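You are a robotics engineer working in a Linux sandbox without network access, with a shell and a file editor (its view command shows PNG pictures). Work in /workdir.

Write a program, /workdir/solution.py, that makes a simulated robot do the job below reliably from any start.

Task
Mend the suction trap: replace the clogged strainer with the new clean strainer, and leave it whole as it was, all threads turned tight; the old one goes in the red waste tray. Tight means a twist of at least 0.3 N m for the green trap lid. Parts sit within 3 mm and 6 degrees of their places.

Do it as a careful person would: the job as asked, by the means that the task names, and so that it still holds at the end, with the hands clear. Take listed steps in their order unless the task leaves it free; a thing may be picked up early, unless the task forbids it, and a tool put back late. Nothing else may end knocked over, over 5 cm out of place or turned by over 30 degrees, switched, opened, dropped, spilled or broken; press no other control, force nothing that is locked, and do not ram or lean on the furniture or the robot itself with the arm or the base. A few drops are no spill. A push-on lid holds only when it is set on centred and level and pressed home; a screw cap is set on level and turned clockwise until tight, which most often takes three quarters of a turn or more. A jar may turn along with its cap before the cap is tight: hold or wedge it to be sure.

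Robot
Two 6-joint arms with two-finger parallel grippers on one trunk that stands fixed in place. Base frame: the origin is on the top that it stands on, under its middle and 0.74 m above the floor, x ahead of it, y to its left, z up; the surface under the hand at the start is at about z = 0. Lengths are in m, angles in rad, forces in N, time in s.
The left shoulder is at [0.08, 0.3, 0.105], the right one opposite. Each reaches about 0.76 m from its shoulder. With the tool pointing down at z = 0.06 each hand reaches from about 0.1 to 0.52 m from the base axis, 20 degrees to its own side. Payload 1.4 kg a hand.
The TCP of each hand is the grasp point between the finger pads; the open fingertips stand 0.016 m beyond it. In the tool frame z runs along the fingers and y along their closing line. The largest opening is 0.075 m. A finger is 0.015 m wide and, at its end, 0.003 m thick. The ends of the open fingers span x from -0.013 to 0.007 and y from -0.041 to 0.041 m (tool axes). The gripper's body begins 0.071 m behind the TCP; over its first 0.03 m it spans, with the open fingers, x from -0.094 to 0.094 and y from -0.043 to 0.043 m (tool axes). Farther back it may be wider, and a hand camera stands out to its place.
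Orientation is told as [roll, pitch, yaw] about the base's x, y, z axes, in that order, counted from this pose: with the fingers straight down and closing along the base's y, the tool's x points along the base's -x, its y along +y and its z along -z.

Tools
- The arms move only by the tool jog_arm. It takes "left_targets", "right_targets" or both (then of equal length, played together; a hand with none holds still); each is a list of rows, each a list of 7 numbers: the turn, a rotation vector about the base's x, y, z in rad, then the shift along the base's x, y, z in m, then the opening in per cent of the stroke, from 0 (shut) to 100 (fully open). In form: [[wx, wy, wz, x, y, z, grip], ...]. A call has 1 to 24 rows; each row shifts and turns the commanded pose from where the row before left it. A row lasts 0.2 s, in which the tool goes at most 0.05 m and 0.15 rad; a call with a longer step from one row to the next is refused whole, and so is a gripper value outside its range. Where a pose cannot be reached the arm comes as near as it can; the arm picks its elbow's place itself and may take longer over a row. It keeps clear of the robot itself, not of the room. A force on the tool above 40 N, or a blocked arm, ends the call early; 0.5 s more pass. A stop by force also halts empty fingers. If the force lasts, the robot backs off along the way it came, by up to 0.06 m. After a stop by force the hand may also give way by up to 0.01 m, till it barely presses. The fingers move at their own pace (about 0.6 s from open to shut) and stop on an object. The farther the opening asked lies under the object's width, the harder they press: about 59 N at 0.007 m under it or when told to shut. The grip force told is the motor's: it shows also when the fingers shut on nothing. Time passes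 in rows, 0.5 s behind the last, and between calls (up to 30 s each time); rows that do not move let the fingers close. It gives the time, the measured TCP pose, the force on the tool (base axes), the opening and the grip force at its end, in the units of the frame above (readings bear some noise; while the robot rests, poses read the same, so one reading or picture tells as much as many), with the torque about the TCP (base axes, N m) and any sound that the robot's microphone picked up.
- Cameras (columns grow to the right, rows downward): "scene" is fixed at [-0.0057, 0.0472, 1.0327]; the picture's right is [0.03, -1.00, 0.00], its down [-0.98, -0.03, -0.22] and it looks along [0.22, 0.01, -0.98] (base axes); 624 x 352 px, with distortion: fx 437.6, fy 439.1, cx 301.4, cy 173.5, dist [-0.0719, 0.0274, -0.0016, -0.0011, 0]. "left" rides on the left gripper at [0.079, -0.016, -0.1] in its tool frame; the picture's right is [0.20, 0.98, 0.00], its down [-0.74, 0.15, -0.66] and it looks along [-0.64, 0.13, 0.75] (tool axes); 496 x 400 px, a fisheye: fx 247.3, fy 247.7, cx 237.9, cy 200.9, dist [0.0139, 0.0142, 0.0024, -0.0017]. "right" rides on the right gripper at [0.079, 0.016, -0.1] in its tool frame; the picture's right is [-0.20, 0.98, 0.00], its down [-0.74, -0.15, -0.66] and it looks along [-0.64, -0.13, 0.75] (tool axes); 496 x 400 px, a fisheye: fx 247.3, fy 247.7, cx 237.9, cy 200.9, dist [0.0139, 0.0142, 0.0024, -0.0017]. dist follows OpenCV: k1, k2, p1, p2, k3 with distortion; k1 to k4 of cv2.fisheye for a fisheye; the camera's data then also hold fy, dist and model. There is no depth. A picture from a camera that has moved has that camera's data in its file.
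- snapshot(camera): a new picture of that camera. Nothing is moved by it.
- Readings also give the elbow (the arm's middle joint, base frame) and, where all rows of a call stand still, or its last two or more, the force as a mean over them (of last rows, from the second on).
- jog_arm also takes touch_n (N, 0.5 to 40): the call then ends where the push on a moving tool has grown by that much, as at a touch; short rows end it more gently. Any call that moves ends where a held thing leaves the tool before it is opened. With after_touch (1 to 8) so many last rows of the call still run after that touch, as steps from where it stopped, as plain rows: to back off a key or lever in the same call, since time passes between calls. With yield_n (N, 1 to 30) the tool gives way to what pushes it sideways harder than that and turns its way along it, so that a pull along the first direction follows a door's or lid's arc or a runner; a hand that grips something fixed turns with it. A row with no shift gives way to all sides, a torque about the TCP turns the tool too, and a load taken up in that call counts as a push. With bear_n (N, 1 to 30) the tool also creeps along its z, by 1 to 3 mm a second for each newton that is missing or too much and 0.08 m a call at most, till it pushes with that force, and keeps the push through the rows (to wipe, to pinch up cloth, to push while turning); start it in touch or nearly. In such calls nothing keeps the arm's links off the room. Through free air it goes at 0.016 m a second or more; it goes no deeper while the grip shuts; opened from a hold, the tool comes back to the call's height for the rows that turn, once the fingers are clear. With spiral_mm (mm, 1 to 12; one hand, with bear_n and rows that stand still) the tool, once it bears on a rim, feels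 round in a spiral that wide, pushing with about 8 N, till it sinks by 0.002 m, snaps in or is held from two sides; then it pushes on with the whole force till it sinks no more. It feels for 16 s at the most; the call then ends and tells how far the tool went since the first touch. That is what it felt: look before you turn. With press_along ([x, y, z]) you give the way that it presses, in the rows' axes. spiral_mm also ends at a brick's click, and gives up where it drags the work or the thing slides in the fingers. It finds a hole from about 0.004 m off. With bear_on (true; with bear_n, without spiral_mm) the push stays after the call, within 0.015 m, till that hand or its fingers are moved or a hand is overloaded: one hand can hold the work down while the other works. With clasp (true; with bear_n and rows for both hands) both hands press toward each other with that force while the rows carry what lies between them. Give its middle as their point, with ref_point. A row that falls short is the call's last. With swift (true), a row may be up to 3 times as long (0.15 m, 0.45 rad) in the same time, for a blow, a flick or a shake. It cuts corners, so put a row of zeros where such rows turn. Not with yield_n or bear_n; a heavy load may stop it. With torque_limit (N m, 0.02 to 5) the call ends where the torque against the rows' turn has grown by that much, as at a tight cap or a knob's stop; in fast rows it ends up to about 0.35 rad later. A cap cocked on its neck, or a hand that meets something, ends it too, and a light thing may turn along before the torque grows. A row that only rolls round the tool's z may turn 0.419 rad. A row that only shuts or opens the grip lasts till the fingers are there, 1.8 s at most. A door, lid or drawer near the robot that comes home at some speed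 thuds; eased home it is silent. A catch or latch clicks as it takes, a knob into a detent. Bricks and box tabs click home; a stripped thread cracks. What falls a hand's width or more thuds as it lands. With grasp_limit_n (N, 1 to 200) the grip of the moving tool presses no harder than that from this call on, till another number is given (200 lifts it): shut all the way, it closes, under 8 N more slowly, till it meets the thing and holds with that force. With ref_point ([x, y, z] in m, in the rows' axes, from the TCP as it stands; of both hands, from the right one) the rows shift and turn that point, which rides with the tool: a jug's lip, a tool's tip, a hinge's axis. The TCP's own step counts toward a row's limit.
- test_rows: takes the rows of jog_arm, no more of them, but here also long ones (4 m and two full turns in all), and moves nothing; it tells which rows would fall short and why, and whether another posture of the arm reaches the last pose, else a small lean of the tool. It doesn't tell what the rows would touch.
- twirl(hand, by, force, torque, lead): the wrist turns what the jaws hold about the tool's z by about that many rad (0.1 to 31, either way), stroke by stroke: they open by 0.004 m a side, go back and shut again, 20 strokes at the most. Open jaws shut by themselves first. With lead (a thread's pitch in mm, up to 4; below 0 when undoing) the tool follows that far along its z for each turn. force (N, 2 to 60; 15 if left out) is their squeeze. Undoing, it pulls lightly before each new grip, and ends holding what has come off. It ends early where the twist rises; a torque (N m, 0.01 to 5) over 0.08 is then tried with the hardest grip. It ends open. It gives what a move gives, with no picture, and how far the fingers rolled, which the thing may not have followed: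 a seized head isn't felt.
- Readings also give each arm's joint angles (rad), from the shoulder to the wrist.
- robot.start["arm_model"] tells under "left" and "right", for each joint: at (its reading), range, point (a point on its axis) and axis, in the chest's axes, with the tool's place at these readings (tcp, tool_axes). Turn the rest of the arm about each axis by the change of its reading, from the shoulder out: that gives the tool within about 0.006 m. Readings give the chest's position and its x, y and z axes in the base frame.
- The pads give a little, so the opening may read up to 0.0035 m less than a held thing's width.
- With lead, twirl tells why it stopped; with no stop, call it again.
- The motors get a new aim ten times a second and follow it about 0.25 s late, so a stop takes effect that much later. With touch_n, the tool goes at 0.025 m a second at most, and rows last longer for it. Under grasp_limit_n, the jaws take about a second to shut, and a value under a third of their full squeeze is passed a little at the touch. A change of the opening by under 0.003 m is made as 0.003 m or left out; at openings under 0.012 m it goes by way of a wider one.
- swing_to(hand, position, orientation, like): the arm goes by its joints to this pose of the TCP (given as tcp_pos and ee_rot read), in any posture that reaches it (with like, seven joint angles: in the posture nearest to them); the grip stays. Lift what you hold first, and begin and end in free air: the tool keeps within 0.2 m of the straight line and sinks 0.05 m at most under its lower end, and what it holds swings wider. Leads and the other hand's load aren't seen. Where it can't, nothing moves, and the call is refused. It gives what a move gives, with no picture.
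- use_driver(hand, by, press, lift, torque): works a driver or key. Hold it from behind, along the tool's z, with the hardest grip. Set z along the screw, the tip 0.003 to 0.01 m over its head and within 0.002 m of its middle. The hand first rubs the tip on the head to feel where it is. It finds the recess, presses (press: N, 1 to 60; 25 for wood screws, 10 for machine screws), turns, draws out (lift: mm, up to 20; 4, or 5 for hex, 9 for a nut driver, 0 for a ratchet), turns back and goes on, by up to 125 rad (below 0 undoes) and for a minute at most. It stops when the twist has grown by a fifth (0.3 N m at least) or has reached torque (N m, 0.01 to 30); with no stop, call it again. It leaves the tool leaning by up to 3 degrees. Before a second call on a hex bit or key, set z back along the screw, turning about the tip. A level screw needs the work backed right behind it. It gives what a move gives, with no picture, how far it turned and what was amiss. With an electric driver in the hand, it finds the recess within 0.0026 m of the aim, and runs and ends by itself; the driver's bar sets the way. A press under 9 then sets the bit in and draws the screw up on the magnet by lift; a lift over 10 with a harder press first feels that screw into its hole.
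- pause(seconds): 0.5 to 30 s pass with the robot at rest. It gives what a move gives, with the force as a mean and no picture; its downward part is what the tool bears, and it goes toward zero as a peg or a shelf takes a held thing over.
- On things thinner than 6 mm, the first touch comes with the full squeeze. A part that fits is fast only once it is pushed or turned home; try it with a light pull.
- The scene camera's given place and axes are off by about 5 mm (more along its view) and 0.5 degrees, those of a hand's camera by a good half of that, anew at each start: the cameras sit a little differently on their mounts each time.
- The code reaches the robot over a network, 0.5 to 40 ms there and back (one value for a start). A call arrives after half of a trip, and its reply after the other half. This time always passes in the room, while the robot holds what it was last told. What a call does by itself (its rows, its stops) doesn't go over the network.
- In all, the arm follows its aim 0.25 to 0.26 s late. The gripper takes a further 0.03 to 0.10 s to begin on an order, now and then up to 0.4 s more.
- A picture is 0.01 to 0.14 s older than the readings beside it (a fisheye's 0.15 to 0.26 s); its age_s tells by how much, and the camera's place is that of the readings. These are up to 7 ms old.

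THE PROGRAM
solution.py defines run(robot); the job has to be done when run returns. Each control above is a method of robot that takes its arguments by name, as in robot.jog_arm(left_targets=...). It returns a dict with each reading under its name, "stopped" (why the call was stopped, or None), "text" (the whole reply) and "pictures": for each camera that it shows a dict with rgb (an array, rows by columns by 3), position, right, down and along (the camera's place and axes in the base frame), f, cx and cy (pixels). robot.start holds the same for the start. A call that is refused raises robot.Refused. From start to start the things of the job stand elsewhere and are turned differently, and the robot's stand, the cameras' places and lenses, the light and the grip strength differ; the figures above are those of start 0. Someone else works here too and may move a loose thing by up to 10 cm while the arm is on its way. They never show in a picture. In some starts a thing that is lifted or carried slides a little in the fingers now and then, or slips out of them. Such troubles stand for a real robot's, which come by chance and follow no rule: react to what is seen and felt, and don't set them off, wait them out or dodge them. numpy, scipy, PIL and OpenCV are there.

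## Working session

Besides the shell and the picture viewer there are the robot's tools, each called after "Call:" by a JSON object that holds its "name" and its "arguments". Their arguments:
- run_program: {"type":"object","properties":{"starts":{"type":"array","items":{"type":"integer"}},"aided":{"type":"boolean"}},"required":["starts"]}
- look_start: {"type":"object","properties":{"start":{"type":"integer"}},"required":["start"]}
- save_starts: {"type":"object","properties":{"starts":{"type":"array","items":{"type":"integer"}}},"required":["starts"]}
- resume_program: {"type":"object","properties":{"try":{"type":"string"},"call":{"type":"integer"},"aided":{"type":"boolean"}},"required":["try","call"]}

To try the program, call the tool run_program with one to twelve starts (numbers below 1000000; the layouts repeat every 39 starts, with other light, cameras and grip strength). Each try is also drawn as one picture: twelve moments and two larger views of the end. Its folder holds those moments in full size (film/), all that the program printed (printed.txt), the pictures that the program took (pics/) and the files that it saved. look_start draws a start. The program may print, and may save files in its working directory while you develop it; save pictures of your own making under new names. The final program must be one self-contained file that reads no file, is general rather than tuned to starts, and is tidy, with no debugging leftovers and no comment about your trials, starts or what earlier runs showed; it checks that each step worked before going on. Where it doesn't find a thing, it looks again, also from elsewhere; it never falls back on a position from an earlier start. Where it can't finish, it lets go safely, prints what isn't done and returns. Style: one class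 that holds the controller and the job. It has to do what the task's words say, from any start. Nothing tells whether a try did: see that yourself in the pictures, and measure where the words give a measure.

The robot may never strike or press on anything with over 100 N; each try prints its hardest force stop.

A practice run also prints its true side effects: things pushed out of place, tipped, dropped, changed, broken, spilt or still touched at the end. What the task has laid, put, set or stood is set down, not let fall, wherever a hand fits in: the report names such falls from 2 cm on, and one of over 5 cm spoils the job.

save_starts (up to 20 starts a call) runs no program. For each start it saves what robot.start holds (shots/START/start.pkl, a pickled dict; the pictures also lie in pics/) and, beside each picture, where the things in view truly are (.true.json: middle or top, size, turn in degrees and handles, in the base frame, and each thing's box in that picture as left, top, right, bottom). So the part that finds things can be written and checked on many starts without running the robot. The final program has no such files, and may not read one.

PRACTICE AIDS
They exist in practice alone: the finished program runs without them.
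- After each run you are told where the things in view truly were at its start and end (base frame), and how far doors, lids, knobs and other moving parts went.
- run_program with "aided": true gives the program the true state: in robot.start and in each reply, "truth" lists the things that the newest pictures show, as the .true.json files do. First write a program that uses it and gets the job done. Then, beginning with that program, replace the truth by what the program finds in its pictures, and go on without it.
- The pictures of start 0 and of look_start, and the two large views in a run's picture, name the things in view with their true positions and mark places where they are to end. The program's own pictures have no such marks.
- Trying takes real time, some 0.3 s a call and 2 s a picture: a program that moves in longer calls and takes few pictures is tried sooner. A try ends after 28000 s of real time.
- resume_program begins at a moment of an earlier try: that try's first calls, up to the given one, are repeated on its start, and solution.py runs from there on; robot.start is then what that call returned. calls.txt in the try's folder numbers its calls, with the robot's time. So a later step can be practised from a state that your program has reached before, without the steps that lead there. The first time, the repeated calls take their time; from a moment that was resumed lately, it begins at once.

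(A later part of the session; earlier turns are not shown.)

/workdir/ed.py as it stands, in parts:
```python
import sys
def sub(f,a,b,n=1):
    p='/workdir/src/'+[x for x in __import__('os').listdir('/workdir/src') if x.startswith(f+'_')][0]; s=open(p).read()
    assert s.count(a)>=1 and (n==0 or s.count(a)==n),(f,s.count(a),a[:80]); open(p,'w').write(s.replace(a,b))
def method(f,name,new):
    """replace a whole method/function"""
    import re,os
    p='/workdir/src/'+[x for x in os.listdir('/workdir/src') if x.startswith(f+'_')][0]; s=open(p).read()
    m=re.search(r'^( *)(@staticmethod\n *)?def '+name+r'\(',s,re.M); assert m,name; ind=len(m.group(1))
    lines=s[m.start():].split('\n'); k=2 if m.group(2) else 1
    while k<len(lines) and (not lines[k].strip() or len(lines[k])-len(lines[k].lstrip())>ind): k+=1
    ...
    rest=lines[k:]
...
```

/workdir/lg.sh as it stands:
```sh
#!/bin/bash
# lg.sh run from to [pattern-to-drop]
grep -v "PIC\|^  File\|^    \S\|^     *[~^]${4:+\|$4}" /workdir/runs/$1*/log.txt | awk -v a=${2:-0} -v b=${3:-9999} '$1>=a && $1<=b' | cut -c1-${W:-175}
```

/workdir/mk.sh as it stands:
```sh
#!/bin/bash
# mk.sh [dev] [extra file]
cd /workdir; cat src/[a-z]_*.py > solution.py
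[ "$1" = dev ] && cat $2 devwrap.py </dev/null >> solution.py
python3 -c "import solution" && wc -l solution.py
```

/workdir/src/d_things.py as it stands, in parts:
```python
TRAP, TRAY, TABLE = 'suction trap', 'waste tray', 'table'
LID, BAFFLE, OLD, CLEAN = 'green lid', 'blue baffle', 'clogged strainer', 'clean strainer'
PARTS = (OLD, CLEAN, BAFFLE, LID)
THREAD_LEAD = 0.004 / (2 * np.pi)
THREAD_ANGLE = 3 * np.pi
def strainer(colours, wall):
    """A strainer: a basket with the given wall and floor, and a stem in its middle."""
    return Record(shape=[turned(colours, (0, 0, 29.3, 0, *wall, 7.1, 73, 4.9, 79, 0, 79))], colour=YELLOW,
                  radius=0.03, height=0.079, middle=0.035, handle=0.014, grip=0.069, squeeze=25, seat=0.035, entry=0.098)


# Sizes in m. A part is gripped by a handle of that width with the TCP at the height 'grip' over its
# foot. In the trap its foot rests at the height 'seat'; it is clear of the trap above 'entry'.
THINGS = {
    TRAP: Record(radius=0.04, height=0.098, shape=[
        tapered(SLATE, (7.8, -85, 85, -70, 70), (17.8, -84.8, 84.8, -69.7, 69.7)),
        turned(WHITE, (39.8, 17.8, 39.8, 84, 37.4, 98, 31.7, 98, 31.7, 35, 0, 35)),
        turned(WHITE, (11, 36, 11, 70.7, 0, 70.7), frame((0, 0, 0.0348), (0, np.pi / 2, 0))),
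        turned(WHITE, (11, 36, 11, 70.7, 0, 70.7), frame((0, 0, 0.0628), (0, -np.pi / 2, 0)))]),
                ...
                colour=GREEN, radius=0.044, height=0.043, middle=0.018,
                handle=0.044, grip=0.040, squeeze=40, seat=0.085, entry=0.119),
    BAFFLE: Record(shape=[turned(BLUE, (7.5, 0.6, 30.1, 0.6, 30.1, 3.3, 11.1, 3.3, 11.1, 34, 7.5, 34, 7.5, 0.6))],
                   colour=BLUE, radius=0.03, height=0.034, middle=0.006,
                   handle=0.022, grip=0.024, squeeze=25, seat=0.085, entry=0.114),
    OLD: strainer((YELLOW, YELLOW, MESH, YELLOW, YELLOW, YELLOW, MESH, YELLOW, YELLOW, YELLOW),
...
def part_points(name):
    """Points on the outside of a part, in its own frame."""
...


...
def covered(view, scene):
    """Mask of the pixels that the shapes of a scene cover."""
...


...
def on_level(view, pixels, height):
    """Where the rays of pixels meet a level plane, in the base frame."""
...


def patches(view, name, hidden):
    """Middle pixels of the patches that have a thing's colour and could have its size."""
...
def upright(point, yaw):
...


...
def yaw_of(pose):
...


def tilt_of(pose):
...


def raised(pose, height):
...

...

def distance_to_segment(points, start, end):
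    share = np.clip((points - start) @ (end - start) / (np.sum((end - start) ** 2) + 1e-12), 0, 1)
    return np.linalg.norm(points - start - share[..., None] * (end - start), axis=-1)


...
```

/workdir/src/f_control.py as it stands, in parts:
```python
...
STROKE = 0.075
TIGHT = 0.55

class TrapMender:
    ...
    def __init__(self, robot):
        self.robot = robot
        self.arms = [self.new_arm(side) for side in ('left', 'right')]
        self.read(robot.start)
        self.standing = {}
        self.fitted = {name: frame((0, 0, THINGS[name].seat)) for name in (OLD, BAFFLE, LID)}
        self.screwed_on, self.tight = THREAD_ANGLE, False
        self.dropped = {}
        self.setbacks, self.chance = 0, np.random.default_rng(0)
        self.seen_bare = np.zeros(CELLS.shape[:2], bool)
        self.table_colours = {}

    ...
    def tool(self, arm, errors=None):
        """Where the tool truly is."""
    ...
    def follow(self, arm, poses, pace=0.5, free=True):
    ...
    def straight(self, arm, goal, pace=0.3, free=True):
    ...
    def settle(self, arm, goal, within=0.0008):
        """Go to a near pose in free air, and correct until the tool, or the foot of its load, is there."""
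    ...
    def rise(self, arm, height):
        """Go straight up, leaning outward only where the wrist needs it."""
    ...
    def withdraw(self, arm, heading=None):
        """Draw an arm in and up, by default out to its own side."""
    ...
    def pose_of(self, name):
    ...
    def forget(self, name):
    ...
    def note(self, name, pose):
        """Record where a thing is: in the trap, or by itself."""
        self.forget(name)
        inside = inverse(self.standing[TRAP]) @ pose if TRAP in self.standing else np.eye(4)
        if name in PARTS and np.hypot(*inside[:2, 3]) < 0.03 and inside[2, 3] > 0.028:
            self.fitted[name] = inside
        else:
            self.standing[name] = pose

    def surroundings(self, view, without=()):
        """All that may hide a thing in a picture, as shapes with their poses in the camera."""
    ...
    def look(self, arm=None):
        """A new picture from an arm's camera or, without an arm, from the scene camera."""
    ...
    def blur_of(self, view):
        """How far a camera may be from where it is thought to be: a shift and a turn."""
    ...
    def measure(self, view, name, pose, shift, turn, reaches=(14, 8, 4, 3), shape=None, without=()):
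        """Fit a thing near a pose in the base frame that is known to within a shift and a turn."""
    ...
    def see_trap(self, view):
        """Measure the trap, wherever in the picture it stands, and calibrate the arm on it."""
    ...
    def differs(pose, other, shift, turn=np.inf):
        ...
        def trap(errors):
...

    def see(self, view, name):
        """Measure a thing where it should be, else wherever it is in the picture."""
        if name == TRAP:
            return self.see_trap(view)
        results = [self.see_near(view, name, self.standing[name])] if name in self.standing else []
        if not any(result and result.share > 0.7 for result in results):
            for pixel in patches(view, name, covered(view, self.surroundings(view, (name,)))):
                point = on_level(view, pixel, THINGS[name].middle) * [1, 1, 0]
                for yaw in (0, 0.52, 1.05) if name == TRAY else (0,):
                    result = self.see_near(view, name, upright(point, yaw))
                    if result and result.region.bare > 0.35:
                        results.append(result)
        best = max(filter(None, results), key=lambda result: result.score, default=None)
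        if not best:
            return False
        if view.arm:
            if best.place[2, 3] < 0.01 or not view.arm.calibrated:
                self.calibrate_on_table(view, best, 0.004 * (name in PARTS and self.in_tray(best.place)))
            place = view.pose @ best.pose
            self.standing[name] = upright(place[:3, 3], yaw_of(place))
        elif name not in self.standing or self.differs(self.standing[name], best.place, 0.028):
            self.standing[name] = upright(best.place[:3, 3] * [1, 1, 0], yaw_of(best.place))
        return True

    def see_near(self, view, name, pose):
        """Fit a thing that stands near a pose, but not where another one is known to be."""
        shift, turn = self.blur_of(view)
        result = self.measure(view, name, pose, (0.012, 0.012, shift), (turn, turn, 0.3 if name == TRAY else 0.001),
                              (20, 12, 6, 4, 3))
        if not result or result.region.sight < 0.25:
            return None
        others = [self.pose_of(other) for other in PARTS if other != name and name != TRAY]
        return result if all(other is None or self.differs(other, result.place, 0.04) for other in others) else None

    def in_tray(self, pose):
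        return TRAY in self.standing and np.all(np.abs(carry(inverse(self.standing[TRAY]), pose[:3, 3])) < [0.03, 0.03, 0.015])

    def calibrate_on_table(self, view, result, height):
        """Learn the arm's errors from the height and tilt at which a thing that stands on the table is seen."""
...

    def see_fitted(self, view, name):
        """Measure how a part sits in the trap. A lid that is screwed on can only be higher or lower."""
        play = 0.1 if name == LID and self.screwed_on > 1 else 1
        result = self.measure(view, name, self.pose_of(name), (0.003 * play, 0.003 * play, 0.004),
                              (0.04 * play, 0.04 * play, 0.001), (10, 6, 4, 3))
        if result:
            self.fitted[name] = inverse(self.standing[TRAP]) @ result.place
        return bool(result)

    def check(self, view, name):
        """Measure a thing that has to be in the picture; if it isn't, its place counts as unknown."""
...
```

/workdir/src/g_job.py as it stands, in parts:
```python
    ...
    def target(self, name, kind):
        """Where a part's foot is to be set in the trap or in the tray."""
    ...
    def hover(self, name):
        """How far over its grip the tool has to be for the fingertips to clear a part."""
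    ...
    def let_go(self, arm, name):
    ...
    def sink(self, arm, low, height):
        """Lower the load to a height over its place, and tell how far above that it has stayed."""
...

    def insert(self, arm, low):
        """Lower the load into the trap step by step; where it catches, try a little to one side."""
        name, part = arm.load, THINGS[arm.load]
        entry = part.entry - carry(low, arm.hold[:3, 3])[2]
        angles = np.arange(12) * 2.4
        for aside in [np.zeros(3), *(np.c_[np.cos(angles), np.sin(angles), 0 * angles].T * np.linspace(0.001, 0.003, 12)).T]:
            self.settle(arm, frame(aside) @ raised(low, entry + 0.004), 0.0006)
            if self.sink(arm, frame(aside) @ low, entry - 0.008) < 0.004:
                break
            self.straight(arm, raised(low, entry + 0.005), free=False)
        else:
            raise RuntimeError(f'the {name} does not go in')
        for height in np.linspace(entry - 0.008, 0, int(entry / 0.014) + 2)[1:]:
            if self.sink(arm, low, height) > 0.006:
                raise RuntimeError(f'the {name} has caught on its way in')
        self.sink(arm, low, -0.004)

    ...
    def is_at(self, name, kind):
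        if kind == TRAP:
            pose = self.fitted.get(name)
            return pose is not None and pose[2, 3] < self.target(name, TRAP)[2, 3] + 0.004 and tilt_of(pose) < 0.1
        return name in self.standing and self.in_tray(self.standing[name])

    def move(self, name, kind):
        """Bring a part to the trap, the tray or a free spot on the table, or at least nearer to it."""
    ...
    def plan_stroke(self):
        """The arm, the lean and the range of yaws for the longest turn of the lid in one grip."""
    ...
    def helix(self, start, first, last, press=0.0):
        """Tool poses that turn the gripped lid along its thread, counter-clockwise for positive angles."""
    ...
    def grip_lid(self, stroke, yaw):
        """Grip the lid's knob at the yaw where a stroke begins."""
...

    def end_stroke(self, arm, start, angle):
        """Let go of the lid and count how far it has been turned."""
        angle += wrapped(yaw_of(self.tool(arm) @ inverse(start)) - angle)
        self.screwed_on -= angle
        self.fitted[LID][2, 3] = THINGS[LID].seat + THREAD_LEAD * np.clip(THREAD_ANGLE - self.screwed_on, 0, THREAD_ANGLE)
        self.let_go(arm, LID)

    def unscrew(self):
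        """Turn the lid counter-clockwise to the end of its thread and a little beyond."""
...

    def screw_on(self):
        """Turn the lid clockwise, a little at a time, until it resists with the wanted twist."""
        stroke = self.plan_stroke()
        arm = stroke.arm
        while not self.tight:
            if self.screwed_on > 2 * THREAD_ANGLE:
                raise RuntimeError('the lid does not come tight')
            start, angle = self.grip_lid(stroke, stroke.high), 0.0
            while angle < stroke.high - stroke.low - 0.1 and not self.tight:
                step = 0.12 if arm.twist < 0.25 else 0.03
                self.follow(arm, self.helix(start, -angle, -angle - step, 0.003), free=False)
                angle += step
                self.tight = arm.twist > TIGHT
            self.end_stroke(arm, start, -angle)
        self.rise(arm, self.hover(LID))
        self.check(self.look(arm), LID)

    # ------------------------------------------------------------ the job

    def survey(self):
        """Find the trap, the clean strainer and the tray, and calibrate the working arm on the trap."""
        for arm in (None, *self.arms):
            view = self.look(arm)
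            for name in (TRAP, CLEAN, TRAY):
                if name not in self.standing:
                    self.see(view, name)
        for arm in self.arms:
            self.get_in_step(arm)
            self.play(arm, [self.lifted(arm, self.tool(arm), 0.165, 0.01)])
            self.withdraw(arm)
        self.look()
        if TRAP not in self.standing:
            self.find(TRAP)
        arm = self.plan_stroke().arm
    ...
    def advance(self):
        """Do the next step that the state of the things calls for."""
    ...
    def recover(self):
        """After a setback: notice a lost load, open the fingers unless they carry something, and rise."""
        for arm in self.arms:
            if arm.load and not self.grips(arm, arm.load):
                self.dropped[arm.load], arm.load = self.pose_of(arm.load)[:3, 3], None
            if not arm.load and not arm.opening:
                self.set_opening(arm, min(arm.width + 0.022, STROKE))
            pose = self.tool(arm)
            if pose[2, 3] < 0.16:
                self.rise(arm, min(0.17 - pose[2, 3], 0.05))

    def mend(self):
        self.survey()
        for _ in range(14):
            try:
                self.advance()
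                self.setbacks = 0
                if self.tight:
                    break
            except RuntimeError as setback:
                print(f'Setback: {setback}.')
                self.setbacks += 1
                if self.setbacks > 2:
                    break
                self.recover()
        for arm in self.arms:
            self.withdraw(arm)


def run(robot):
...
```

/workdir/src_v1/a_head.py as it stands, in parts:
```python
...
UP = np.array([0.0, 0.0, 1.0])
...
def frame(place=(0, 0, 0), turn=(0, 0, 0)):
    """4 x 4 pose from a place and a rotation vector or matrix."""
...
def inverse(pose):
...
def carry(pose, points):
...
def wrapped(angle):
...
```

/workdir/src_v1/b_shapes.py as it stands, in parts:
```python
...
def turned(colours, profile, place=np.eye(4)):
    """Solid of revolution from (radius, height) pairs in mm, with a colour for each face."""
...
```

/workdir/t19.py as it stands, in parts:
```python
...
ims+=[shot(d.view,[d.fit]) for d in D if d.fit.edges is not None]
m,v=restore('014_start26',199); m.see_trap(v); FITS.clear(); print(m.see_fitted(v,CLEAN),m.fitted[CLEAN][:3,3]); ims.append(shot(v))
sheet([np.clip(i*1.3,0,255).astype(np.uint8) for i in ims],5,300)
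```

```bash
cd /workdir && cat > p6.py <<'E'
from ed import *
sub('d','''# foot. In the trap its foot rests at the height 'seat'; it is clear of the trap above 'entry'.''',
'''# foot. In the trap its foot rests at the height 'seat'; its close fit begins at 'mouth', and it is
# clear of all above 'entry'. On a table it can rest with the tilts 'rests'.''')
sub('d','squeeze=25, seat=0.035, entry=0.098)','squeeze=25,\n                  seat=0.035, mouth=0.098, entry=0.098, rests=(1.57,))')
sub('d','seat=0.085, entry=0.119)','seat=0.085, mouth=0.098, entry=0.119, rests=(2.3, 3.14))')
sub('d','seat=0.085, entry=0.114)','seat=0.085, mouth=0.114, entry=0.114, rests=(2.11, 3.14))')
sub('d','''def distance_to_segment''','''def resting(name, tilt, yaw):
    """A thing's pose when it rests on the table with a tilt, with its middle over the origin."""
    pose = upright((0, 0, 0), yaw) @ frame(turn=(0, tilt, 0)) @ frame(-THINGS[name].middle * UP)
    return raised(pose, -carry(pose, part_points(name))[:, 2].min() if tilt else THINGS[name].middle)


def distance_to_segment''')
method('g','insert','''
    def insert(self, arm, low):
        """Lower the load into the trap step by step; where it catches, try again a little to one side."""
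        mouth = THINGS[arm.load].mouth - carry(low, arm.hold[:3, 3])[2]
        heights = np.linspace(max(mouth - 0.009, 0), 0, int(mouth / 0.014) + 1)
        for count in range(13):
            aside = frame(upright((0, 0, 0), 2.4 * count)[:3, 0] * 0.0009 * np.sqrt(count)) @ low
            self.settle(arm, raised(aside, mouth + 0.004), 0.0006)
            if all(self.sink(arm, low if step else aside, height) < 0.0045 for step, height in enumerate(heights)):
                self.sink(arm, low, -0.004)
                return
            self.straight(arm, raised(low, mouth + 0.006), free=False)
            if count % 4 == 3:
                break
        raise RuntimeError(f'the {arm.load} does not go in')
''')
sub('g','''            if count % 4 == 3:
                break
''','')
sub('g','for count in range(13):','for count in range(8):')
method('g','end_stroke','''
    def end_stroke(self, arm, start, angle):
        """Let go of the lid and count how far it has been turned."""
        self.screwed_on -= angle + wrapped(yaw_of(self.tool(arm) @ inverse(start)) - angle)
        height = THINGS[LID].seat + THREAD_LEAD * np.clip(THREAD_ANGLE - self.screwed_on, 0, THREAD_ANGLE)
        self.fitted[LID] = frame(height * UP)
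        self.let_go(arm, LID)
''')
method('g','screw_on','''
    def screw_on(self):
        """Turn the lid clockwise, a little at a time, until it resists with the wanted twist."""
        stroke, twists = self.plan_stroke(), []
        arm = stroke.arm

        def enough():
            return np.mean([0, *twists][-2:]) > TIGHT or len(twists) > 17

        while not enough():
            if self.screwed_on > 2 * THREAD_ANGLE:
                return self.reseat_lid()
            start, angle = self.grip_lid(stroke, stroke.high), 0.0
            while angle < stroke.high - stroke.low - 0.1 and not enough():
                step = 0.04 if twists else 0.15
                self.follow(arm, self.helix(start, -angle, -angle - step, 0.004 + 0.003 * self.setbacks), free=False)
                angle += step
                twists = twists + [arm.twist] if arm.twist > 0.27 else []
            self.end_stroke(arm, start, -angle)
        self.rise(arm, self.hover(LID))
        self.check(self.look(arm), LID)
        if self.fitted[LID][2, 3] > THINGS[LID].seat + 0.003 or tilt_of(self.fitted[LID]) > 0.07:
            return self.reseat_lid()
        if max(twists) < 0.8 * TIGHT:
            raise RuntimeError('the lid turns on without coming tight')
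        self.tight = True

    def reseat_lid(self):
        """Take off a lid that has not found its thread, and set it on anew."""
        self.screwed_on = min(self.screwed_on, THREAD_ANGLE)
        self.unscrew()
        self.move(LID, TRAP)
''')
sub('f','TIGHT = 0.55','TIGHT = 0.58')
method('f','see_fitted','''
    def see_fitted(self, view, name):
        """Measure how a part sits in the trap. A lid that is screwed on cannot be off centre."""
        play = 0.0003 if name == LID and self.screwed_on > 1 else 0.003
        result = self.measure(view, name, self.pose_of(name), (play, play, 0.004), (0.04, 0.04, 0.001), (10, 6, 4, 3))
        if result:
            self.fitted[name] = inverse(self.standing[TRAP]) @ result.place
        return bool(result)
''')
method('f','see','''
    def see(self, view, name):
        """Measure a thing where it should be, else wherever it is in the picture."""
        if name == TRAP:
            return self.see_trap(view)
        results = [self.see_near(view, name, self.standing[name])] if name in self.standing else []
        if not any(result and result.share > 0.7 for result in results):
            results += [self.see_near(view, name, pose) for pose in self.guesses(view, name)]
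        best = max(filter(None, results), key=lambda result: result.score, default=None)
        if not best:
            return False
        level = 0.004 * (name != TRAY and self.in_tray(best.place))
        if name in self.astray and (tilt_of(best.place) > 0.1 or best.place[2, 3] > level + 0.01):
            self.note(name, best.place)
        elif view.arm:
            self.calibrate_on_table(view, best, level)
            place = view.pose @ best.pose
            self.standing[name] = upright(place[:3, 3], yaw_of(place))
        elif name not in self.standing or self.differs(self.standing[name], best.place, 0.028):
            self.standing[name] = upright((*best.place[:2, 3], level), yaw_of(best.place))
        return True

    def guesses(self, view, name):
        """Poses that a thing may have, by the patches of its colour. A part gone astray may lie any way."""
        poses, rests = [], [(0, yaw) for yaw in ((0, 0.52, 1.05) if name == TRAY else (0,))]
        if name in self.astray:
            part = THINGS[name]
            rests += [(tilt, yaw) for tilt in (0.45, *part.rests) for yaw in np.arange(8 if tilt < 3 else 1) * np.pi / 4]
            if TRAP in self.standing:
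                poses = [raised(self.standing[TRAP], height) for height in (part.seat + 0.003, part.mouth)]
        for pixel in patches(view, name, covered(view, self.surroundings(view, (name,)))):
            for pose in (resting(name, *rest) for rest in rests):
                poses.append(frame(on_level(view, pixel, carry(pose, THINGS[name].middle * UP)[2]) * [1, 1, 0]) @ pose)
        return poses
''')
method('f','see_near','''
    def see_near(self, view, name, pose):
        """Fit a thing near a pose, but not where another part is known to be."""
        shift, turn = self.blur_of(view)
        turns = (0.15, 0.15, 0.3) if name in self.astray else (turn, turn, 0.3 if name == TRAY else 0.001)
        result = self.measure(view, name, pose, (0.012, 0.012, shift + 0.005 * (name in self.astray)), turns,
                              (20, 12, 6, 4, 3))
        if not result or result.region.sight < 0.25:
            return None
        others = [self.pose_of(other) for other in (OLD, CLEAN) if other != name and name in (OLD, CLEAN)]
        return result if all(other is None or self.differs(other, result.place, 0.04) for other in others) else None
''')
sub('f','        self.dropped = {}\n','        self.astray = {}\n')
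sub('f','''            self.forget(name)
            raise RuntimeError(f'the {name} is not where it should be')''','''            if name in PARTS and (name in self.fitted or self.setbacks):
                self.astray[name] = self.pose_of(name)[:3, 3]
            self.forget(name)
            raise RuntimeError(f'the {name} is not where it should be')''')
sub('g','self.dropped[arm.load], arm.load','self.astray[arm.load], arm.load')
sub('g','''        self.forget(name)
        arm.load, arm.hold''','''        self.forget(name)
        self.astray.pop(name, None)
        arm.load, arm.hold''')
sub('g','pose[2, 3] < self.target(name, TRAP)[2, 3] + 0.004','pose[2, 3] < self.target(name, TRAP)[2, 3] + 0.005')
method('g','mend','''
    def mend(self):
        self.survey()
        for _ in range(24):
            try:
                self.advance()
                self.setbacks = 0
                if self.tight:
                    break
            except RuntimeError as setback:
                print(f'Setback: {setback}.')
                self.setbacks += 1
                if self.setbacks > 3:
                    break
                self.recover()
        for arm in self.arms:
            self.withdraw(arm)
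''')
E
python3 p6.py && ./mk.sh dev
```

```text
1639 solution.py
```

Call:
{"name": "run_program", "arguments": {"starts": [0,1,2,3,4,5], "aided": true}}

```text
start 0: the program ran to its end; ended at 708 s after 445 calls; force stops 0; side effects: none; picture: runs/017_start0/film.png
truly, at the start (base frame, m): suction trap middle [0.194, 0.05, 0.049], turned -58.0 degrees; clean strainer middle [0.321, 0.261, 0.04], turned 38.0 degrees; green trap lid middle [0.194, 0.05, 0.107], turned -58.0 degrees; red waste tray top [0.352, -0.165, 0.004], turned -103.0 degrees; yellow probe middle [0.391, -0.382, 0.019], turned -90.0 degrees; green plugger middle [0.359, -0.382, 0.019], turned -90.0 degrees; blue mirror middle [0.327, -0.387, 0.019], turned -90.0 degrees; instrument rest middle [0.31, -0.368, 0.01], turned -90.0 degrees; black spatula middle [0.295, -0.386, 0.019], turned -90.0 degrees; leaflet middle [0.519, 0.173, 0.133], turned -88.0 degrees; red waste tray middle [0.352, -0.165, 0.014], turned -103.0 degrees; purple burnisher middle [0.263, -0.382, 0.019], turned -90.0 degrees; red scaler middle [0.231, -0.382, 0.019], turned -90.0 degrees; leaflet middle [0.624, -0.28, 0.133], turned -90.0 degrees; large cassette lid middle [0.437, -0.61, 0.125], turned to 112.0 degrees (shut 0.0, open 112.0); large steel cassette middle [0.31, -0.61, 0.018], turned -90.0 degrees
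truly, at the end (base frame, m): suction trap middle [0.194, 0.05, 0.049], turned -58.0 degrees; green trap lid middle [0.194, 0.05, 0.107], turned -36.0 degrees; clogged strainer middle [0.357, -0.167, 0.044], turned -49.0 degrees; red waste tray top [0.352, -0.165, 0.004], turned -103.0 degrees; purple burnisher middle [0.263, -0.382, 0.019], turned -90.0 degrees; red scaler middle [0.231, -0.382, 0.019], turned -90.0 degrees; black spatula middle [0.295, -0.386, 0.019], turned -90.0 degrees; blue mirror middle [0.327, -0.387, 0.019], turned -90.0 degrees; instrument rest middle [0.31, -0.368, 0.01], turned -90.0 degrees; green plugger middle [0.359, -0.382, 0.019], turned -90.0 degrees; yellow probe middle [0.391, -0.382, 0.019], turned -90.0 degrees; large steel cassette middle [0.31, -0.61, 0.018], turned -90.0 degrees; large cassette lid middle [0.437, -0.61, 0.125], turned to 112.0 degrees (shut 0.0, open 112.0); red waste tray middle [0.352, -0.165, 0.014], turned -103.0 degrees; leaflet middle [0.519, 0.173, 0.133], turned -88.0 degrees; leaflet middle [0.624, -0.28, 0.133], turned -90.0 degrees
truly, parts that move: large cassette lid turns from 0 (shut) to 112 (open) degrees: 112 at the start, 112 to 112 on the way, 112 at the end
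Setback: the left arm was stopped.
Setback: the clean strainer is elsewhere than planned.
Setback: the blue baffle does not go in.
calls 445 pics 60 clock 707.6 cpu 30

start 1: the program ran to its end; ended at 622 s after 380 calls; force stops 0; side effects: cs lid was changed; picture: runs/017_start1/film.png
truly, at the start (base frame, m): suction trap middle [0.284, 0.406, 0.049], turned -115.0 degrees; clean strainer middle [0.063, 0.48, 0.04], turned 106.0 degrees; green trap lid middle [0.284, 0.406, 0.107], turned -115.0 degrees; red waste tray top [0.146, 0.127, 0.004], turned -123.0 degrees; large cassette lid middle [0.337, -0.31, 0.125], turned to 112.0 degrees (shut 0.0, open 112.0); large steel cassette middle [0.21, -0.31, 0.018], turned -90.0 degrees; yellow probe middle [0.291, -0.082, 0.019], turned -90.0 degrees; green plugger middle [0.259, -0.082, 0.019], turned -90.0 degrees; blue mirror middle [0.227, -0.087, 0.019], turned -90.0 degrees; instrument rest middle [0.21, -0.068, 0.01], turned -90.0 degrees; black spatula middle [0.195, -0.086, 0.019], turned -90.0 degrees; purple burnisher middle [0.163, -0.082, 0.019], turned -90.0 degrees; leaflet middle [0.524, 0.02, 0.133], turned -90.0 degrees; red scaler middle [0.131, -0.082, 0.019], turned -90.0 degrees; leaflet middle [0.534, 0.468, 0.133], turned -95.0 degrees
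truly, at the end (base frame, m): suction trap middle [0.284, 0.406, 0.049], turned -115.0 degrees; green trap lid middle [0.284, 0.406, 0.107], turned -51.0 degrees; clogged strainer middle [0.147, 0.128, 0.044], turned 159.0 degrees; red waste tray top [0.146, 0.127, 0.004], turned -123.0 degrees; large cassette lid middle [0.318, -0.31, 0.13], turned to 99.9 degrees (shut 0.0, open 112.0); large steel cassette middle [0.21, -0.31, 0.018], turned -90.0 degrees; leaflet middle [0.534, 0.468, 0.133], turned -95.0 degrees; red waste tray middle [0.146, 0.127, 0.014], turned -123.0 degrees; blue mirror middle [0.227, -0.087, 0.019], turned -90.0 degrees; green plugger middle [0.259, -0.082, 0.019], turned -90.0 degrees; yellow probe middle [0.291, -0.082, 0.019], turned -90.0 degrees; black spatula middle [0.195, -0.086, 0.019], turned -90.0 degrees; purple burnisher middle [0.163, -0.082, 0.019], turned -90.0 degrees; instrument rest middle [0.21, -0.068, 0.01], turned -90.0 degrees; red scaler middle [0.131, -0.082, 0.019], turned -90.0 degrees
truly, parts that move: large cassette lid turns from 0 (shut) to 112 (open) degrees: 112 at the start, 99.9 to 112 on the way, 99.9 at the end
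calls 380 pics 55 clock 622.0 cpu 24

start 2: the program ran to its end; ended at 650 s after 393 calls; force stops 0; side effects: none; picture: runs/017_start2/film.png
truly, at the start (base frame, m): suction trap middle [0.171, 0.004, 0.049], turned -77.0 degrees; clean strainer middle [0.289, 0.245, 0.04], turned -124.0 degrees; green trap lid middle [0.171, 0.004, 0.107], turned -77.0 degrees; red waste tray top [0.242, -0.24, 0.004], turned -110.0 degrees; yellow probe middle [0.341, -0.432, 0.019], turned -90.0 degrees; leaflet middle [0.574, -0.33, 0.133], turned -90.0 degrees; green plugger middle [0.309, -0.432, 0.019], turned -90.0 degrees; leaflet middle [0.51, 0.122, 0.133], turned -97.0 degrees; red waste tray middle [0.242, -0.24, 0.014], turned -110.0 degrees; blue mirror middle [0.277, -0.437, 0.019], turned -90.0 degrees; instrument rest middle [0.26, -0.418, 0.01], turned -90.0 degrees; black spatula middle [0.245, -0.436, 0.019], turned -90.0 degrees; purple burnisher middle [0.213, -0.432, 0.019], turned -90.0 degrees; red scaler middle [0.181, -0.432, 0.019], turned -90.0 degrees; large cassette lid middle [0.387, -0.66, 0.125], turned to 112.0 degrees (shut 0.0, open 112.0); large steel cassette middle [0.26, -0.66, 0.018], turned -90.0 degrees
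truly, at the end (base frame, m): suction trap middle [0.171, 0.004, 0.049], turned -77.0 degrees; green trap lid middle [0.171, 0.004, 0.107], turned -38.0 degrees; clogged strainer middle [0.242, -0.241, 0.044], turned -176.0 degrees; red waste tray top [0.242, -0.24, 0.004], turned -110.0 degrees; black spatula middle [0.245, -0.436, 0.019], turned -90.0 degrees; purple burnisher middle [0.213, -0.432, 0.019], turned -90.0 degrees; blue mirror middle [0.277, -0.437, 0.019], turned -90.0 degrees; green plugger middle [0.309, -0.432, 0.019], turned -90.0 degrees; red scaler middle [0.181, -0.432, 0.019], turned -90.0 degrees; instrument rest middle [0.26, -0.418, 0.01], turned -90.0 degrees; yellow probe middle [0.341, -0.432, 0.019], turned -90.0 degrees; red waste tray middle [0.242, -0.24, 0.014], turned -110.0 degrees; large cassette lid middle [0.387, -0.66, 0.125], turned to 112.0 degrees (shut 0.0, open 112.0); large steel cassette middle [0.26, -0.66, 0.018], turned -90.0 degrees; leaflet middle [0.574, -0.33, 0.133], turned -90.0 degrees; leaflet middle [0.51, 0.122, 0.133], turned -97.0 degrees
truly, parts that move: large cassette lid turns from 0 (shut) to 112 (open) degrees: 112 at the start, 112 to 112 on the way, 112 at the end
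calls 393 pics 54 clock 650.1 cpu 27

start 3: the program ran to its end; ended at 435 s after 274 calls; force stops 0; side effects: none; picture: runs/017_start3/film.png
truly, at the start (base frame, m): suction trap middle [0.401, 0.464, 0.049], turned -62.0 degrees; clean strainer middle [0.215, 0.453, 0.04], turned 72.0 degrees; green trap lid middle [0.401, 0.464, 0.107], turned -59.0 degrees; red waste tray top [0.28, 0.222, 0.004], turned -80.0 degrees; large steel cassette middle [0.31, -0.21, 0.018], turned -90.0 degrees; large cassette lid middle [0.437, -0.21, 0.125], turned to 112.0 degrees (shut 0.0, open 112.0); blue mirror middle [0.327, 0.013, 0.019], turned -90.0 degrees; black spatula middle [0.295, 0.014, 0.019], turned -90.0 degrees; purple burnisher middle [0.263, 0.018, 0.019], turned -90.0 degrees; green plugger middle [0.359, 0.018, 0.019], turned -90.0 degrees; red scaler middle [0.231, 0.018, 0.019], turned -90.0 degrees; instrument rest middle [0.31, 0.032, 0.01], turned -90.0 degrees; yellow probe middle [0.391, 0.018, 0.019], turned -90.0 degrees; red waste tray middle [0.28, 0.222, 0.014], turned -80.0 degrees
truly, at the end (base frame, m): suction trap middle [0.401, 0.464, 0.049], turned -62.0 degrees; blue baffle middle [0.402, 0.465, 0.102], turned -44.0 degrees; green trap lid middle [0.418, 0.655, 0.022], turned -80.0 degrees; clogged strainer middle [0.283, 0.223, 0.044], turned -108.0 degrees; red waste tray top [0.28, 0.222, 0.004], turned -80.0 degrees; red waste tray middle [0.28, 0.222, 0.014], turned -80.0 degrees; large steel cassette middle [0.31, -0.21, 0.018], turned -90.0 degrees; large cassette lid middle [0.437, -0.21, 0.125], turned to 112.0 degrees (shut 0.0, open 112.0); purple burnisher middle [0.263, 0.018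, 0.019], turned -90.0 degrees; red scaler middle [0.231, 0.018, 0.019], turned -90.0 degrees; black spatula middle [0.295, 0.014, 0.019], turned -90.0 degrees; instrument rest middle [0.31, 0.032, 0.01], turned -90.0 degrees; blue mirror middle [0.327, 0.013, 0.019], turned -90.0 degrees; green plugger middle [0.359, 0.018, 0.019], turned -90.0 degrees; leaflet middle [0.642, 0.572, 0.133], turned -97.0 degrees; yellow probe middle [0.391, 0.018, 0.019], turned -90.0 degrees
truly, parts that move: large cassette lid turns from 0 (shut) to 112 (open) degrees: 112 at the start, 112 to 112 on the way, 112 at the end
Setback: the left arm was stopped.
Setback: the left arm was stopped.
Setback: there is no way to bring the green lid to the suction trap.
Setback: there is no way to bring the green lid to the suction trap.
Setback: there is no way to bring the green lid to the suction trap.
calls 274 pics 51 clock 435.1 cpu 36

start 4: the program ran to its end; ended at 596 s after 413 calls; force stops 2, the hardest at 67 N; side effects: sx lid is still touched; picture: runs/017_start4/film.png
truly, at the start (base frame, m): suction trap middle [0.307, 0.423, 0.049], turned -133.0 degrees; clean strainer middle [0.308, 0.64, 0.04], turned -62.0 degrees; green trap lid middle [0.307, 0.423, 0.107], turned -133.0 degrees; red waste tray top [0.33, 0.198, 0.004], turned -98.0 degrees; large steel cassette middle [0.31, -0.26, 0.018], turned -90.0 degrees; large cassette lid middle [0.437, -0.26, 0.125], turned to 112.0 degrees (shut 0.0, open 112.0); blue mirror middle [0.327, -0.037, 0.019], turned -90.0 degrees; black spatula middle [0.295, -0.036, 0.019], turned -90.0 degrees; purple burnisher middle [0.263, -0.032, 0.019], turned -90.0 degrees; green plugger middle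 [0.359, -0.032, 0.019], turned -90.0 degrees; red scaler middle [0.231, -0.032, 0.019], turned -90.0 degrees; instrument rest middle [0.31, -0.018, 0.01], turned -90.0 degrees; yellow probe middle [0.391, -0.032, 0.019], turned -90.0 degrees; leaflet middle [0.549, 0.513, 0.133], turned -89.0 degrees
truly, at the end (base frame, m): suction trap middle [0.307, 0.423, 0.049], turned -133.0 degrees; blue baffle middle [0.308, 0.424, 0.102], turned -90.0 degrees; green trap lid middle [0.214, 0.396, 0.153], turned 84.0 degrees; clogged strainer middle [0.33, 0.199, 0.044], turned -178.0 degrees; red waste tray top [0.33, 0.198, 0.004], turned -98.0 degrees; large steel cassette middle [0.31, -0.26, 0.018], turned -90.0 degrees; large cassette lid middle [0.437, -0.26, 0.125], turned to 112.0 degrees (shut 0.0, open 112.0); red waste tray middle [0.33, 0.198, 0.014], turned -98.0 degrees; leaflet middle [0.549, 0.513, 0.133], turned -89.0 degrees; blue mirror middle [0.327, -0.037, 0.019], turned -90.0 degrees; purple burnisher middle [0.263, -0.032, 0.019], turned -90.0 degrees; red scaler middle [0.231, -0.032, 0.019], turned -90.0 degrees; black spatula middle [0.295, -0.036, 0.019], turned -90.0 degrees; green plugger middle [0.359, -0.032, 0.019], turned -90.0 degrees; instrument rest middle [0.31, -0.018, 0.01], turned -90.0 degrees; yellow probe middle [0.391, -0.032, 0.019], turned -90.0 degrees
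truly, parts that move: large cassette lid turns from 0 (shut) to 112 (open) degrees: 112 at the start, 112 to 112 on the way, 112 at the end
Setback: the green lid does not go in.
Setback: the left arm was stopped.
Setback: the green lid does not go in.
Setback: the left arm was stopped.
calls 413 pics 48 clock 596.0 cpu 23

start 5: the program ran to its end; ended at 826 s after 543 calls; force stops 0; side effects: none; picture: runs/017_start5/film.png
truly, at the start (base frame, m): suction trap middle [0.185, 0.076, 0.049], turned -89.0 degrees; clean strainer middle [0.287, 0.261, 0.04], turned -112.0 degrees; green trap lid middle [0.185, 0.076, 0.107], turned -89.0 degrees; red waste tray top [0.212, -0.154, 0.004], turned -85.0 degrees; yellow probe middle [0.391, -0.382, 0.019], turned -90.0 degrees; green plugger middle [0.359, -0.382, 0.019], turned -90.0 degrees; blue mirror middle [0.327, -0.387, 0.019], turned -90.0 degrees; instrument rest middle [0.31, -0.368, 0.01], turned -90.0 degrees; black spatula middle [0.295, -0.386, 0.019], turned -90.0 degrees; purple burnisher middle [0.263, -0.382, 0.019], turned -90.0 degrees; red scaler middle [0.231, -0.382, 0.019], turned -90.0 degrees; leaflet middle [0.624, -0.28, 0.133], turned -90.0 degrees; leaflet middle [0.609, 0.177, 0.133], turned -92.0 degrees; red waste tray middle [0.212, -0.154, 0.014], turned -85.0 degrees; large cassette lid middle [0.437, -0.61, 0.125], turned to 112.0 degrees (shut 0.0, open 112.0); large steel cassette middle [0.31, -0.61, 0.018], turned -90.0 degrees
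truly, at the end (base frame, m): suction trap middle [0.186, 0.076, 0.049], turned -89.0 degrees; green trap lid middle [0.186, 0.076, 0.107], turned -70.0 degrees; clogged strainer middle [0.212, -0.155, 0.044], turned -98.0 degrees; red waste tray top [0.212, -0.154, 0.004], turned -85.0 degrees; purple burnisher middle [0.263, -0.382, 0.019], turned -90.0 degrees; red scaler middle [0.231, -0.382, 0.019], turned -90.0 degrees; black spatula middle [0.295, -0.386, 0.019], turned -90.0 degrees; blue mirror middle [0.327, -0.387, 0.019], turned -90.0 degrees; instrument rest middle [0.31, -0.368, 0.01], turned -90.0 degrees; green plugger middle [0.359, -0.382, 0.019], turned -90.0 degrees; yellow probe middle [0.391, -0.382, 0.019], turned -90.0 degrees; large steel cassette middle [0.31, -0.61, 0.018], turned -90.0 degrees; large cassette lid middle [0.437, -0.61, 0.125], turned to 112.0 degrees (shut 0.0, open 112.0); red waste tray middle [0.212, -0.154, 0.014], turned -85.0 degrees; leaflet middle [0.624, -0.28, 0.133], turned -90.0 degrees; leaflet middle [0.609, 0.177, 0.133], turned -92.0 degrees
truly, parts that move: large cassette lid turns from 0 (shut) to 112 (open) degrees: 112 at the start, 112 to 112 on the way, 112 at the end
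Setback: the left arm was stopped.
Setback: the blue baffle does not go in.
Setback: the blue baffle does not go in.
Setback: the blue baffle does not go in.
calls 543 pics 63 clock 826.1 cpu 30
```

```bash
cd /workdir && for s in 0 3 4 5; do echo == $s; grep -n "TEXT" runs/017_start$s/log.txt | cut -c1-260; done; echo == 1; ./lg.sh 017_start1 0 12 | cut -c1-140;  ./lg.sh 017_start1 377 | cut -c1-140
```

```text
== 0
124: 132  240.1   TEXT stopped in row 8 (left hand): the held thing left the tool; the commanded pose is now the measured one ['stopped in row 8 (left hand): the held thing left the tool; the commanded pose is now the measured one']
== 3
129: 154  259.0   TEXT stopped in row 5 (left hand): the held thing left the tool; the commanded pose is now the measured one ['stopped in row 5 (left hand): the held thing left the tool; the commanded pose is now the measured one']
252: 269  418.0   TEXT stopped in row 7 (left hand): the held thing left the tool; the commanded pose is now the measured one ['stopped in row 7 (left hand): the held thing left the tool; the commanded pose is now the measured one']
== 4
265: 334  491.5    TEXT stopped in row 4 (left hand): the force on the tool passed its limit at 67 N (the readings are from after the stop); the commanded pose is now the measured one ['stops so far: 1, the hardest at 67 N', 'stopped in row 4 (left hand): the 
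270: 335  493.4  TEXT None ['stops so far: 1, the hardest at 67 N']
274: 336  494.2   TEXT None ['stops so far: 1, the hardest at 67 N']
275: 337  497.3   TEXT None ['stops so far: 1, the hardest at 67 N']
280: 339  499.9   TEXT None ['stops so far: 1, the hardest at 67 N']
281: 340  501.8   TEXT None ['stops so far: 1, the hardest at 67 N']
282: 341  503.5   TEXT None ['stops so far: 1, the hardest at 67 N']
283: 342  505.0   TEXT None ['stops so far: 1, the hardest at 67 N']
284: 343  506.5   TEXT None ['stops so far: 1, the hardest at 67 N']
290: 345  508.5    TEXT None ['stops so far: 1, the hardest at 67 N']
291: 346  510.0    TEXT None ['stops so far: 1, the hardest at 67 N']
292: 347  511.3    TEXT None ['stops so far: 1, the hardest at 67 N']
293: 348  512.6    TEXT None ['stops so far: 1, the hardest at 67 N']
294: 349  513.9    TEXT None ['stops so far: 1, the hardest at 67 N']
296: 350  515.5    TEXT None ['stops so far: 1, the hardest at 67 N']
298: 351  517.0    TEXT None ['stops so far: 1, the hardest at 67 N']
299: 352  518.3    TEXT None ['stops so far: 1, the hardest at 67 N']
300: 353  519.6    TEXT None ['stops so far: 1, the hardest at 67 N']
301: 354  520.9    TEXT None ['stops so far: 1, the hardest at 67 N']
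302: 355  522.2    TEXT None ['stops so far: 1, the hardest at 67 N']
303: 356  523.5    TEXT None ['stops so far: 1, the hardest at 67 N']
305: 357  525.0    TEXT None ['stops so far: 1, the hardest at 67 N']
307: 358  526.5    TEXT None ['stops so far: 1, the hardest at 67 N']
308: 359  527.9    TEXT None ['stops so far: 1, the hardest at 67 N']
309: 360  529.4    TEXT None ['stops so far: 1, the hardest at 67 N']
310: 361  530.7    TEXT None ['stops so far: 1, the hardest at 67 N']
311: 362  532.0    TEXT None ['stops so far: 1, the hardest at 67 N']
312: 363  533.3    TEXT None ['stops so far: 1, the hardest at 67 N']
314: 364  534.8    TEXT None ['stops so far: 1, the hardest at 67 N']
316: 365  536.1    TEXT None ['stops so far: 1, the hardest at 67 N']
317: 366  537.3    TEXT None ['stops so far: 1, the hardest at 67 N']
318: 367  538.6    TEXT None ['stops so far: 1, the hardest at 67 N']
319: 368  539.7    TEXT None ['stops so far: 1, the hardest at 67 N']
320: 369  540.8    TEXT None ['stops so far: 1, the hardest at 67 N']
321: 370  541.9    TEXT None ['stops so far: 1, the hardest at 67 N']
323: 371  543.2    TEXT None ['stops so far: 1, the hardest at 67 N']
325: 372  544.3    TEXT None ['stops so far: 1, the hardest at 67 N']
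326: 373  545.5    TEXT None ['stops so far: 1, the hardest at 67 N']
327: 374  546.8    TEXT None ['stops so far: 1, the hardest at 67 N']
328: 375  547.9    TEXT None ['stops so far: 1, the hardest at 67 N']
329: 376  549.0    TEXT None ['stops so far: 1, the hardest at 67 N']
330: 377  550.1    TEXT None ['stops so far: 1, the hardest at 67 N']
332: 378  551.4    TEXT None ['stops so far: 1, the hardest at 67 N']
334: 379  552.7    TEXT None ['stops so far: 1, the hardest at 67 N']
335: 380  553.8    TEXT None ['stops so far: 1, the hardest at 67 N']
336: 381  555.0    TEXT None ['stops so far: 1, the hardest at 67 N']
337: 382  556.0    TEXT None ['stops so far: 1, the hardest at 67 N']
338: 383  557.2    TEXT None ['stops so far: 1, the hardest at 67 N']
339: 384  558.3    TEXT None ['stops so far: 1, the hardest at 67 N']
341: 385  559.6    TEXT None ['stops so far: 1, the hardest at 67 N']
343: 386  560.7    TEXT None ['stops so far: 1, the hardest at 67 N']
344: 387  561.8    TEXT None ['stops so far: 1, the hardest at 67 N']
345: 388  562.9    TEXT None ['stops so far: 1, the hardest at 67 N']
346: 389  564.0    TEXT None ['stops so far: 1, the hardest at 67 N']
347: 390  565.2    TEXT None ['stops so far: 1, the hardest at 67 N']
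348: 391  566.3    TEXT None ['stops so far: 1, the hardest at 67 N']
350: 392  567.6    TEXT None ['stops so far: 1, the hardest at 67 N']
352: 393  568.9    TEXT None ['stops so far: 1, the hardest at 67 N']
353: 394  570.0    TEXT None ['stops so far: 1, the hardest at 67 N']
354: 395  571.1    TEXT None ['stops so far: 1, the hardest at 67 N']
355: 396  572.2    TEXT None ['stops so far: 1, the hardest at 67 N']
356: 397  573.4    TEXT None ['stops so far: 1, the hardest at 67 N']
357: 398  574.5    TEXT None ['stops so far: 1, the hardest at 67 N']
359: 399  575.8    TEXT None ['stops so far: 1, the hardest at 67 N']
361: 400  577.1    TEXT None ['stops so far: 1, the hardest at 67 N']
366: 401  578.8  TEXT None ['stops so far: 1, the hardest at 67 N']
370: 402  580.5   TEXT None ['stops so far: 1, the hardest at 67 N']
376: 404  582.6    TEXT None ['stops so far: 1, the hardest at 67 N']
377: 405  584.1    TEXT None ['stops so far: 1, the hardest at 67 N']
378: 406  585.6    TEXT None ['stops so far: 1, the hardest at 67 N']
379: 407  587.0    TEXT None ['stops so far: 1, the hardest at 67 N']
380: 408  588.3    TEXT None ['stops so far: 1, the hardest at 67 N']
382: 409  589.6    TEXT None ['stops so far: 1, the hardest at 67 N']
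384: 410  590.6    TEXT stopped in row 3 (left hand): the force on the tool passed its limit at 66 N (the readings are from after the stop); the commanded pose is now the measured one ['stops so far: 2, the hardest at 67 N', 'stopped in row 3 (left hand): the 
389: 411  591.3  TEXT None ['stops so far: 2, the hardest at 67 N']
390: 412  594.6  TEXT None ['stops so far: 2, the hardest at 67 N']
393: 413  596.0  TEXT None ['stops so far: 2, the hardest at 67 N']
== 5
124: 129  236.1   TEXT stopped in row 9 (left hand): the held thing left the tool; the commanded pose is now the measured one ['stopped in row 9 (left hand): the held thing left the tool; the commanded pose is now the measured one']
== 1
   0    0.0 survey 
   1    0.0  see_trap True 0.82/0.83/1.00 0.84/0.83/1.00 (6) at [294 397 0] tilt 0.0 err [10.2 -9.2 0.0] ttilt 0 yaw -115.4/-115.0
   1    0.0  see clean strainer True x 0.78/0.88/1.00 (2) at [74 475 0] tilt 0.0 err [11.4 -5.0 -0.5] ttilt 0 rel [1.2 4.2 -0.5]
   1    0.0  see waste tray True 0.96/0.95/1.00 0.98/0.95/1.00 (3) at [156 118 0] tilt 0.0
   5    3.8  withdraw left
   6    6.9   travel left to [253 405 190] miss [0.9 0.6 -0.2 1.5 2.7 -0.4] room [111.1 42.6 45.2]
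   8    8.9  withdraw right
   9   12.6   travel right to [253 -405 190] miss [1.6 -0.2 2.6 -6.2 -2.7 2.0] room [83.6 -30.2 -30.2]
  10   12.6  plan_stroke left lean 0 -1.18 1.96
  11   14.4  travel left to [266 385 180] miss [-0.9 -0.6 1.9 4.6 -7.2 1.9] room [42.3 35.5 35.5]
  12   14.4  see_trap True 0.79/0.86/1.00 0.97/0.88/1.00 (2) at [293 399 0] tilt 0.0 err [8.6 -6.5 0.0] ttilt 0 yaw -114.5/-115.0
  12   14.4  see clean strainer False 0.82/0.93/0.25 0.89/0.93/0.25 (2) at [74 475 0] tilt 0.0 err [11.4 -5.0 -0.5] ttilt 0 rel [2.8 1.5 -0.
  12   14.4  see waste tray False x at [156 118 0] tilt 0.0 err [10.0 -8.9 0.0] ttilt 0 rel [1.4 -2.4 0.0]
 378  615.4  see_trap True 0.89/0.93/1.00 at [294 403 0] tilt 0.0 err [10.2 -3.4 0.0] ttilt 0 yaw -115.8/-115.0
 378  615.4  see_fitted green lid True 0.93/0.97/1.00 at [294 402 84] tilt 0.8 err [10.2 -4.1 -1.1] ttilt 0 rel [0.0 -0.7 -1.1] in [0.5 0.0 
 378  615.4 withdraw left
 379  620.6  travel left to [253 405 190] miss [-1.0 -1.0 -0.9 -5.7 4.0 2.7] room [22.1 22.1 45.5]
 379  620.6 withdraw right
 380  622.0  travel right to [253 -405 190] miss [-0.1 -0.6 4.5 -1.1 -15.8 -3.5] room [-30.2 -30.2 -30.2]
 380  622.0 left errors [11.6 2.4 -13.9 -20.3 -26.5 -44.8 1.6 -0.5 0.4 -3.0 -2.4 0.8 294.2 402.6 -2020.3] lag [-15.0 -10.1 19.4 -8.1 -5.7 -1
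 380  622.0 right errors [0.0 0.0 0.0 0.0 0.0 0.0 0.0 0.0 0.0 0.0 0.0 0.0 0.0 0.0 0.0] lag [0.7 1.7 -6.3 1.5 0.2 0.8 2.5 13.4 15.8 12.4 7.8 
```

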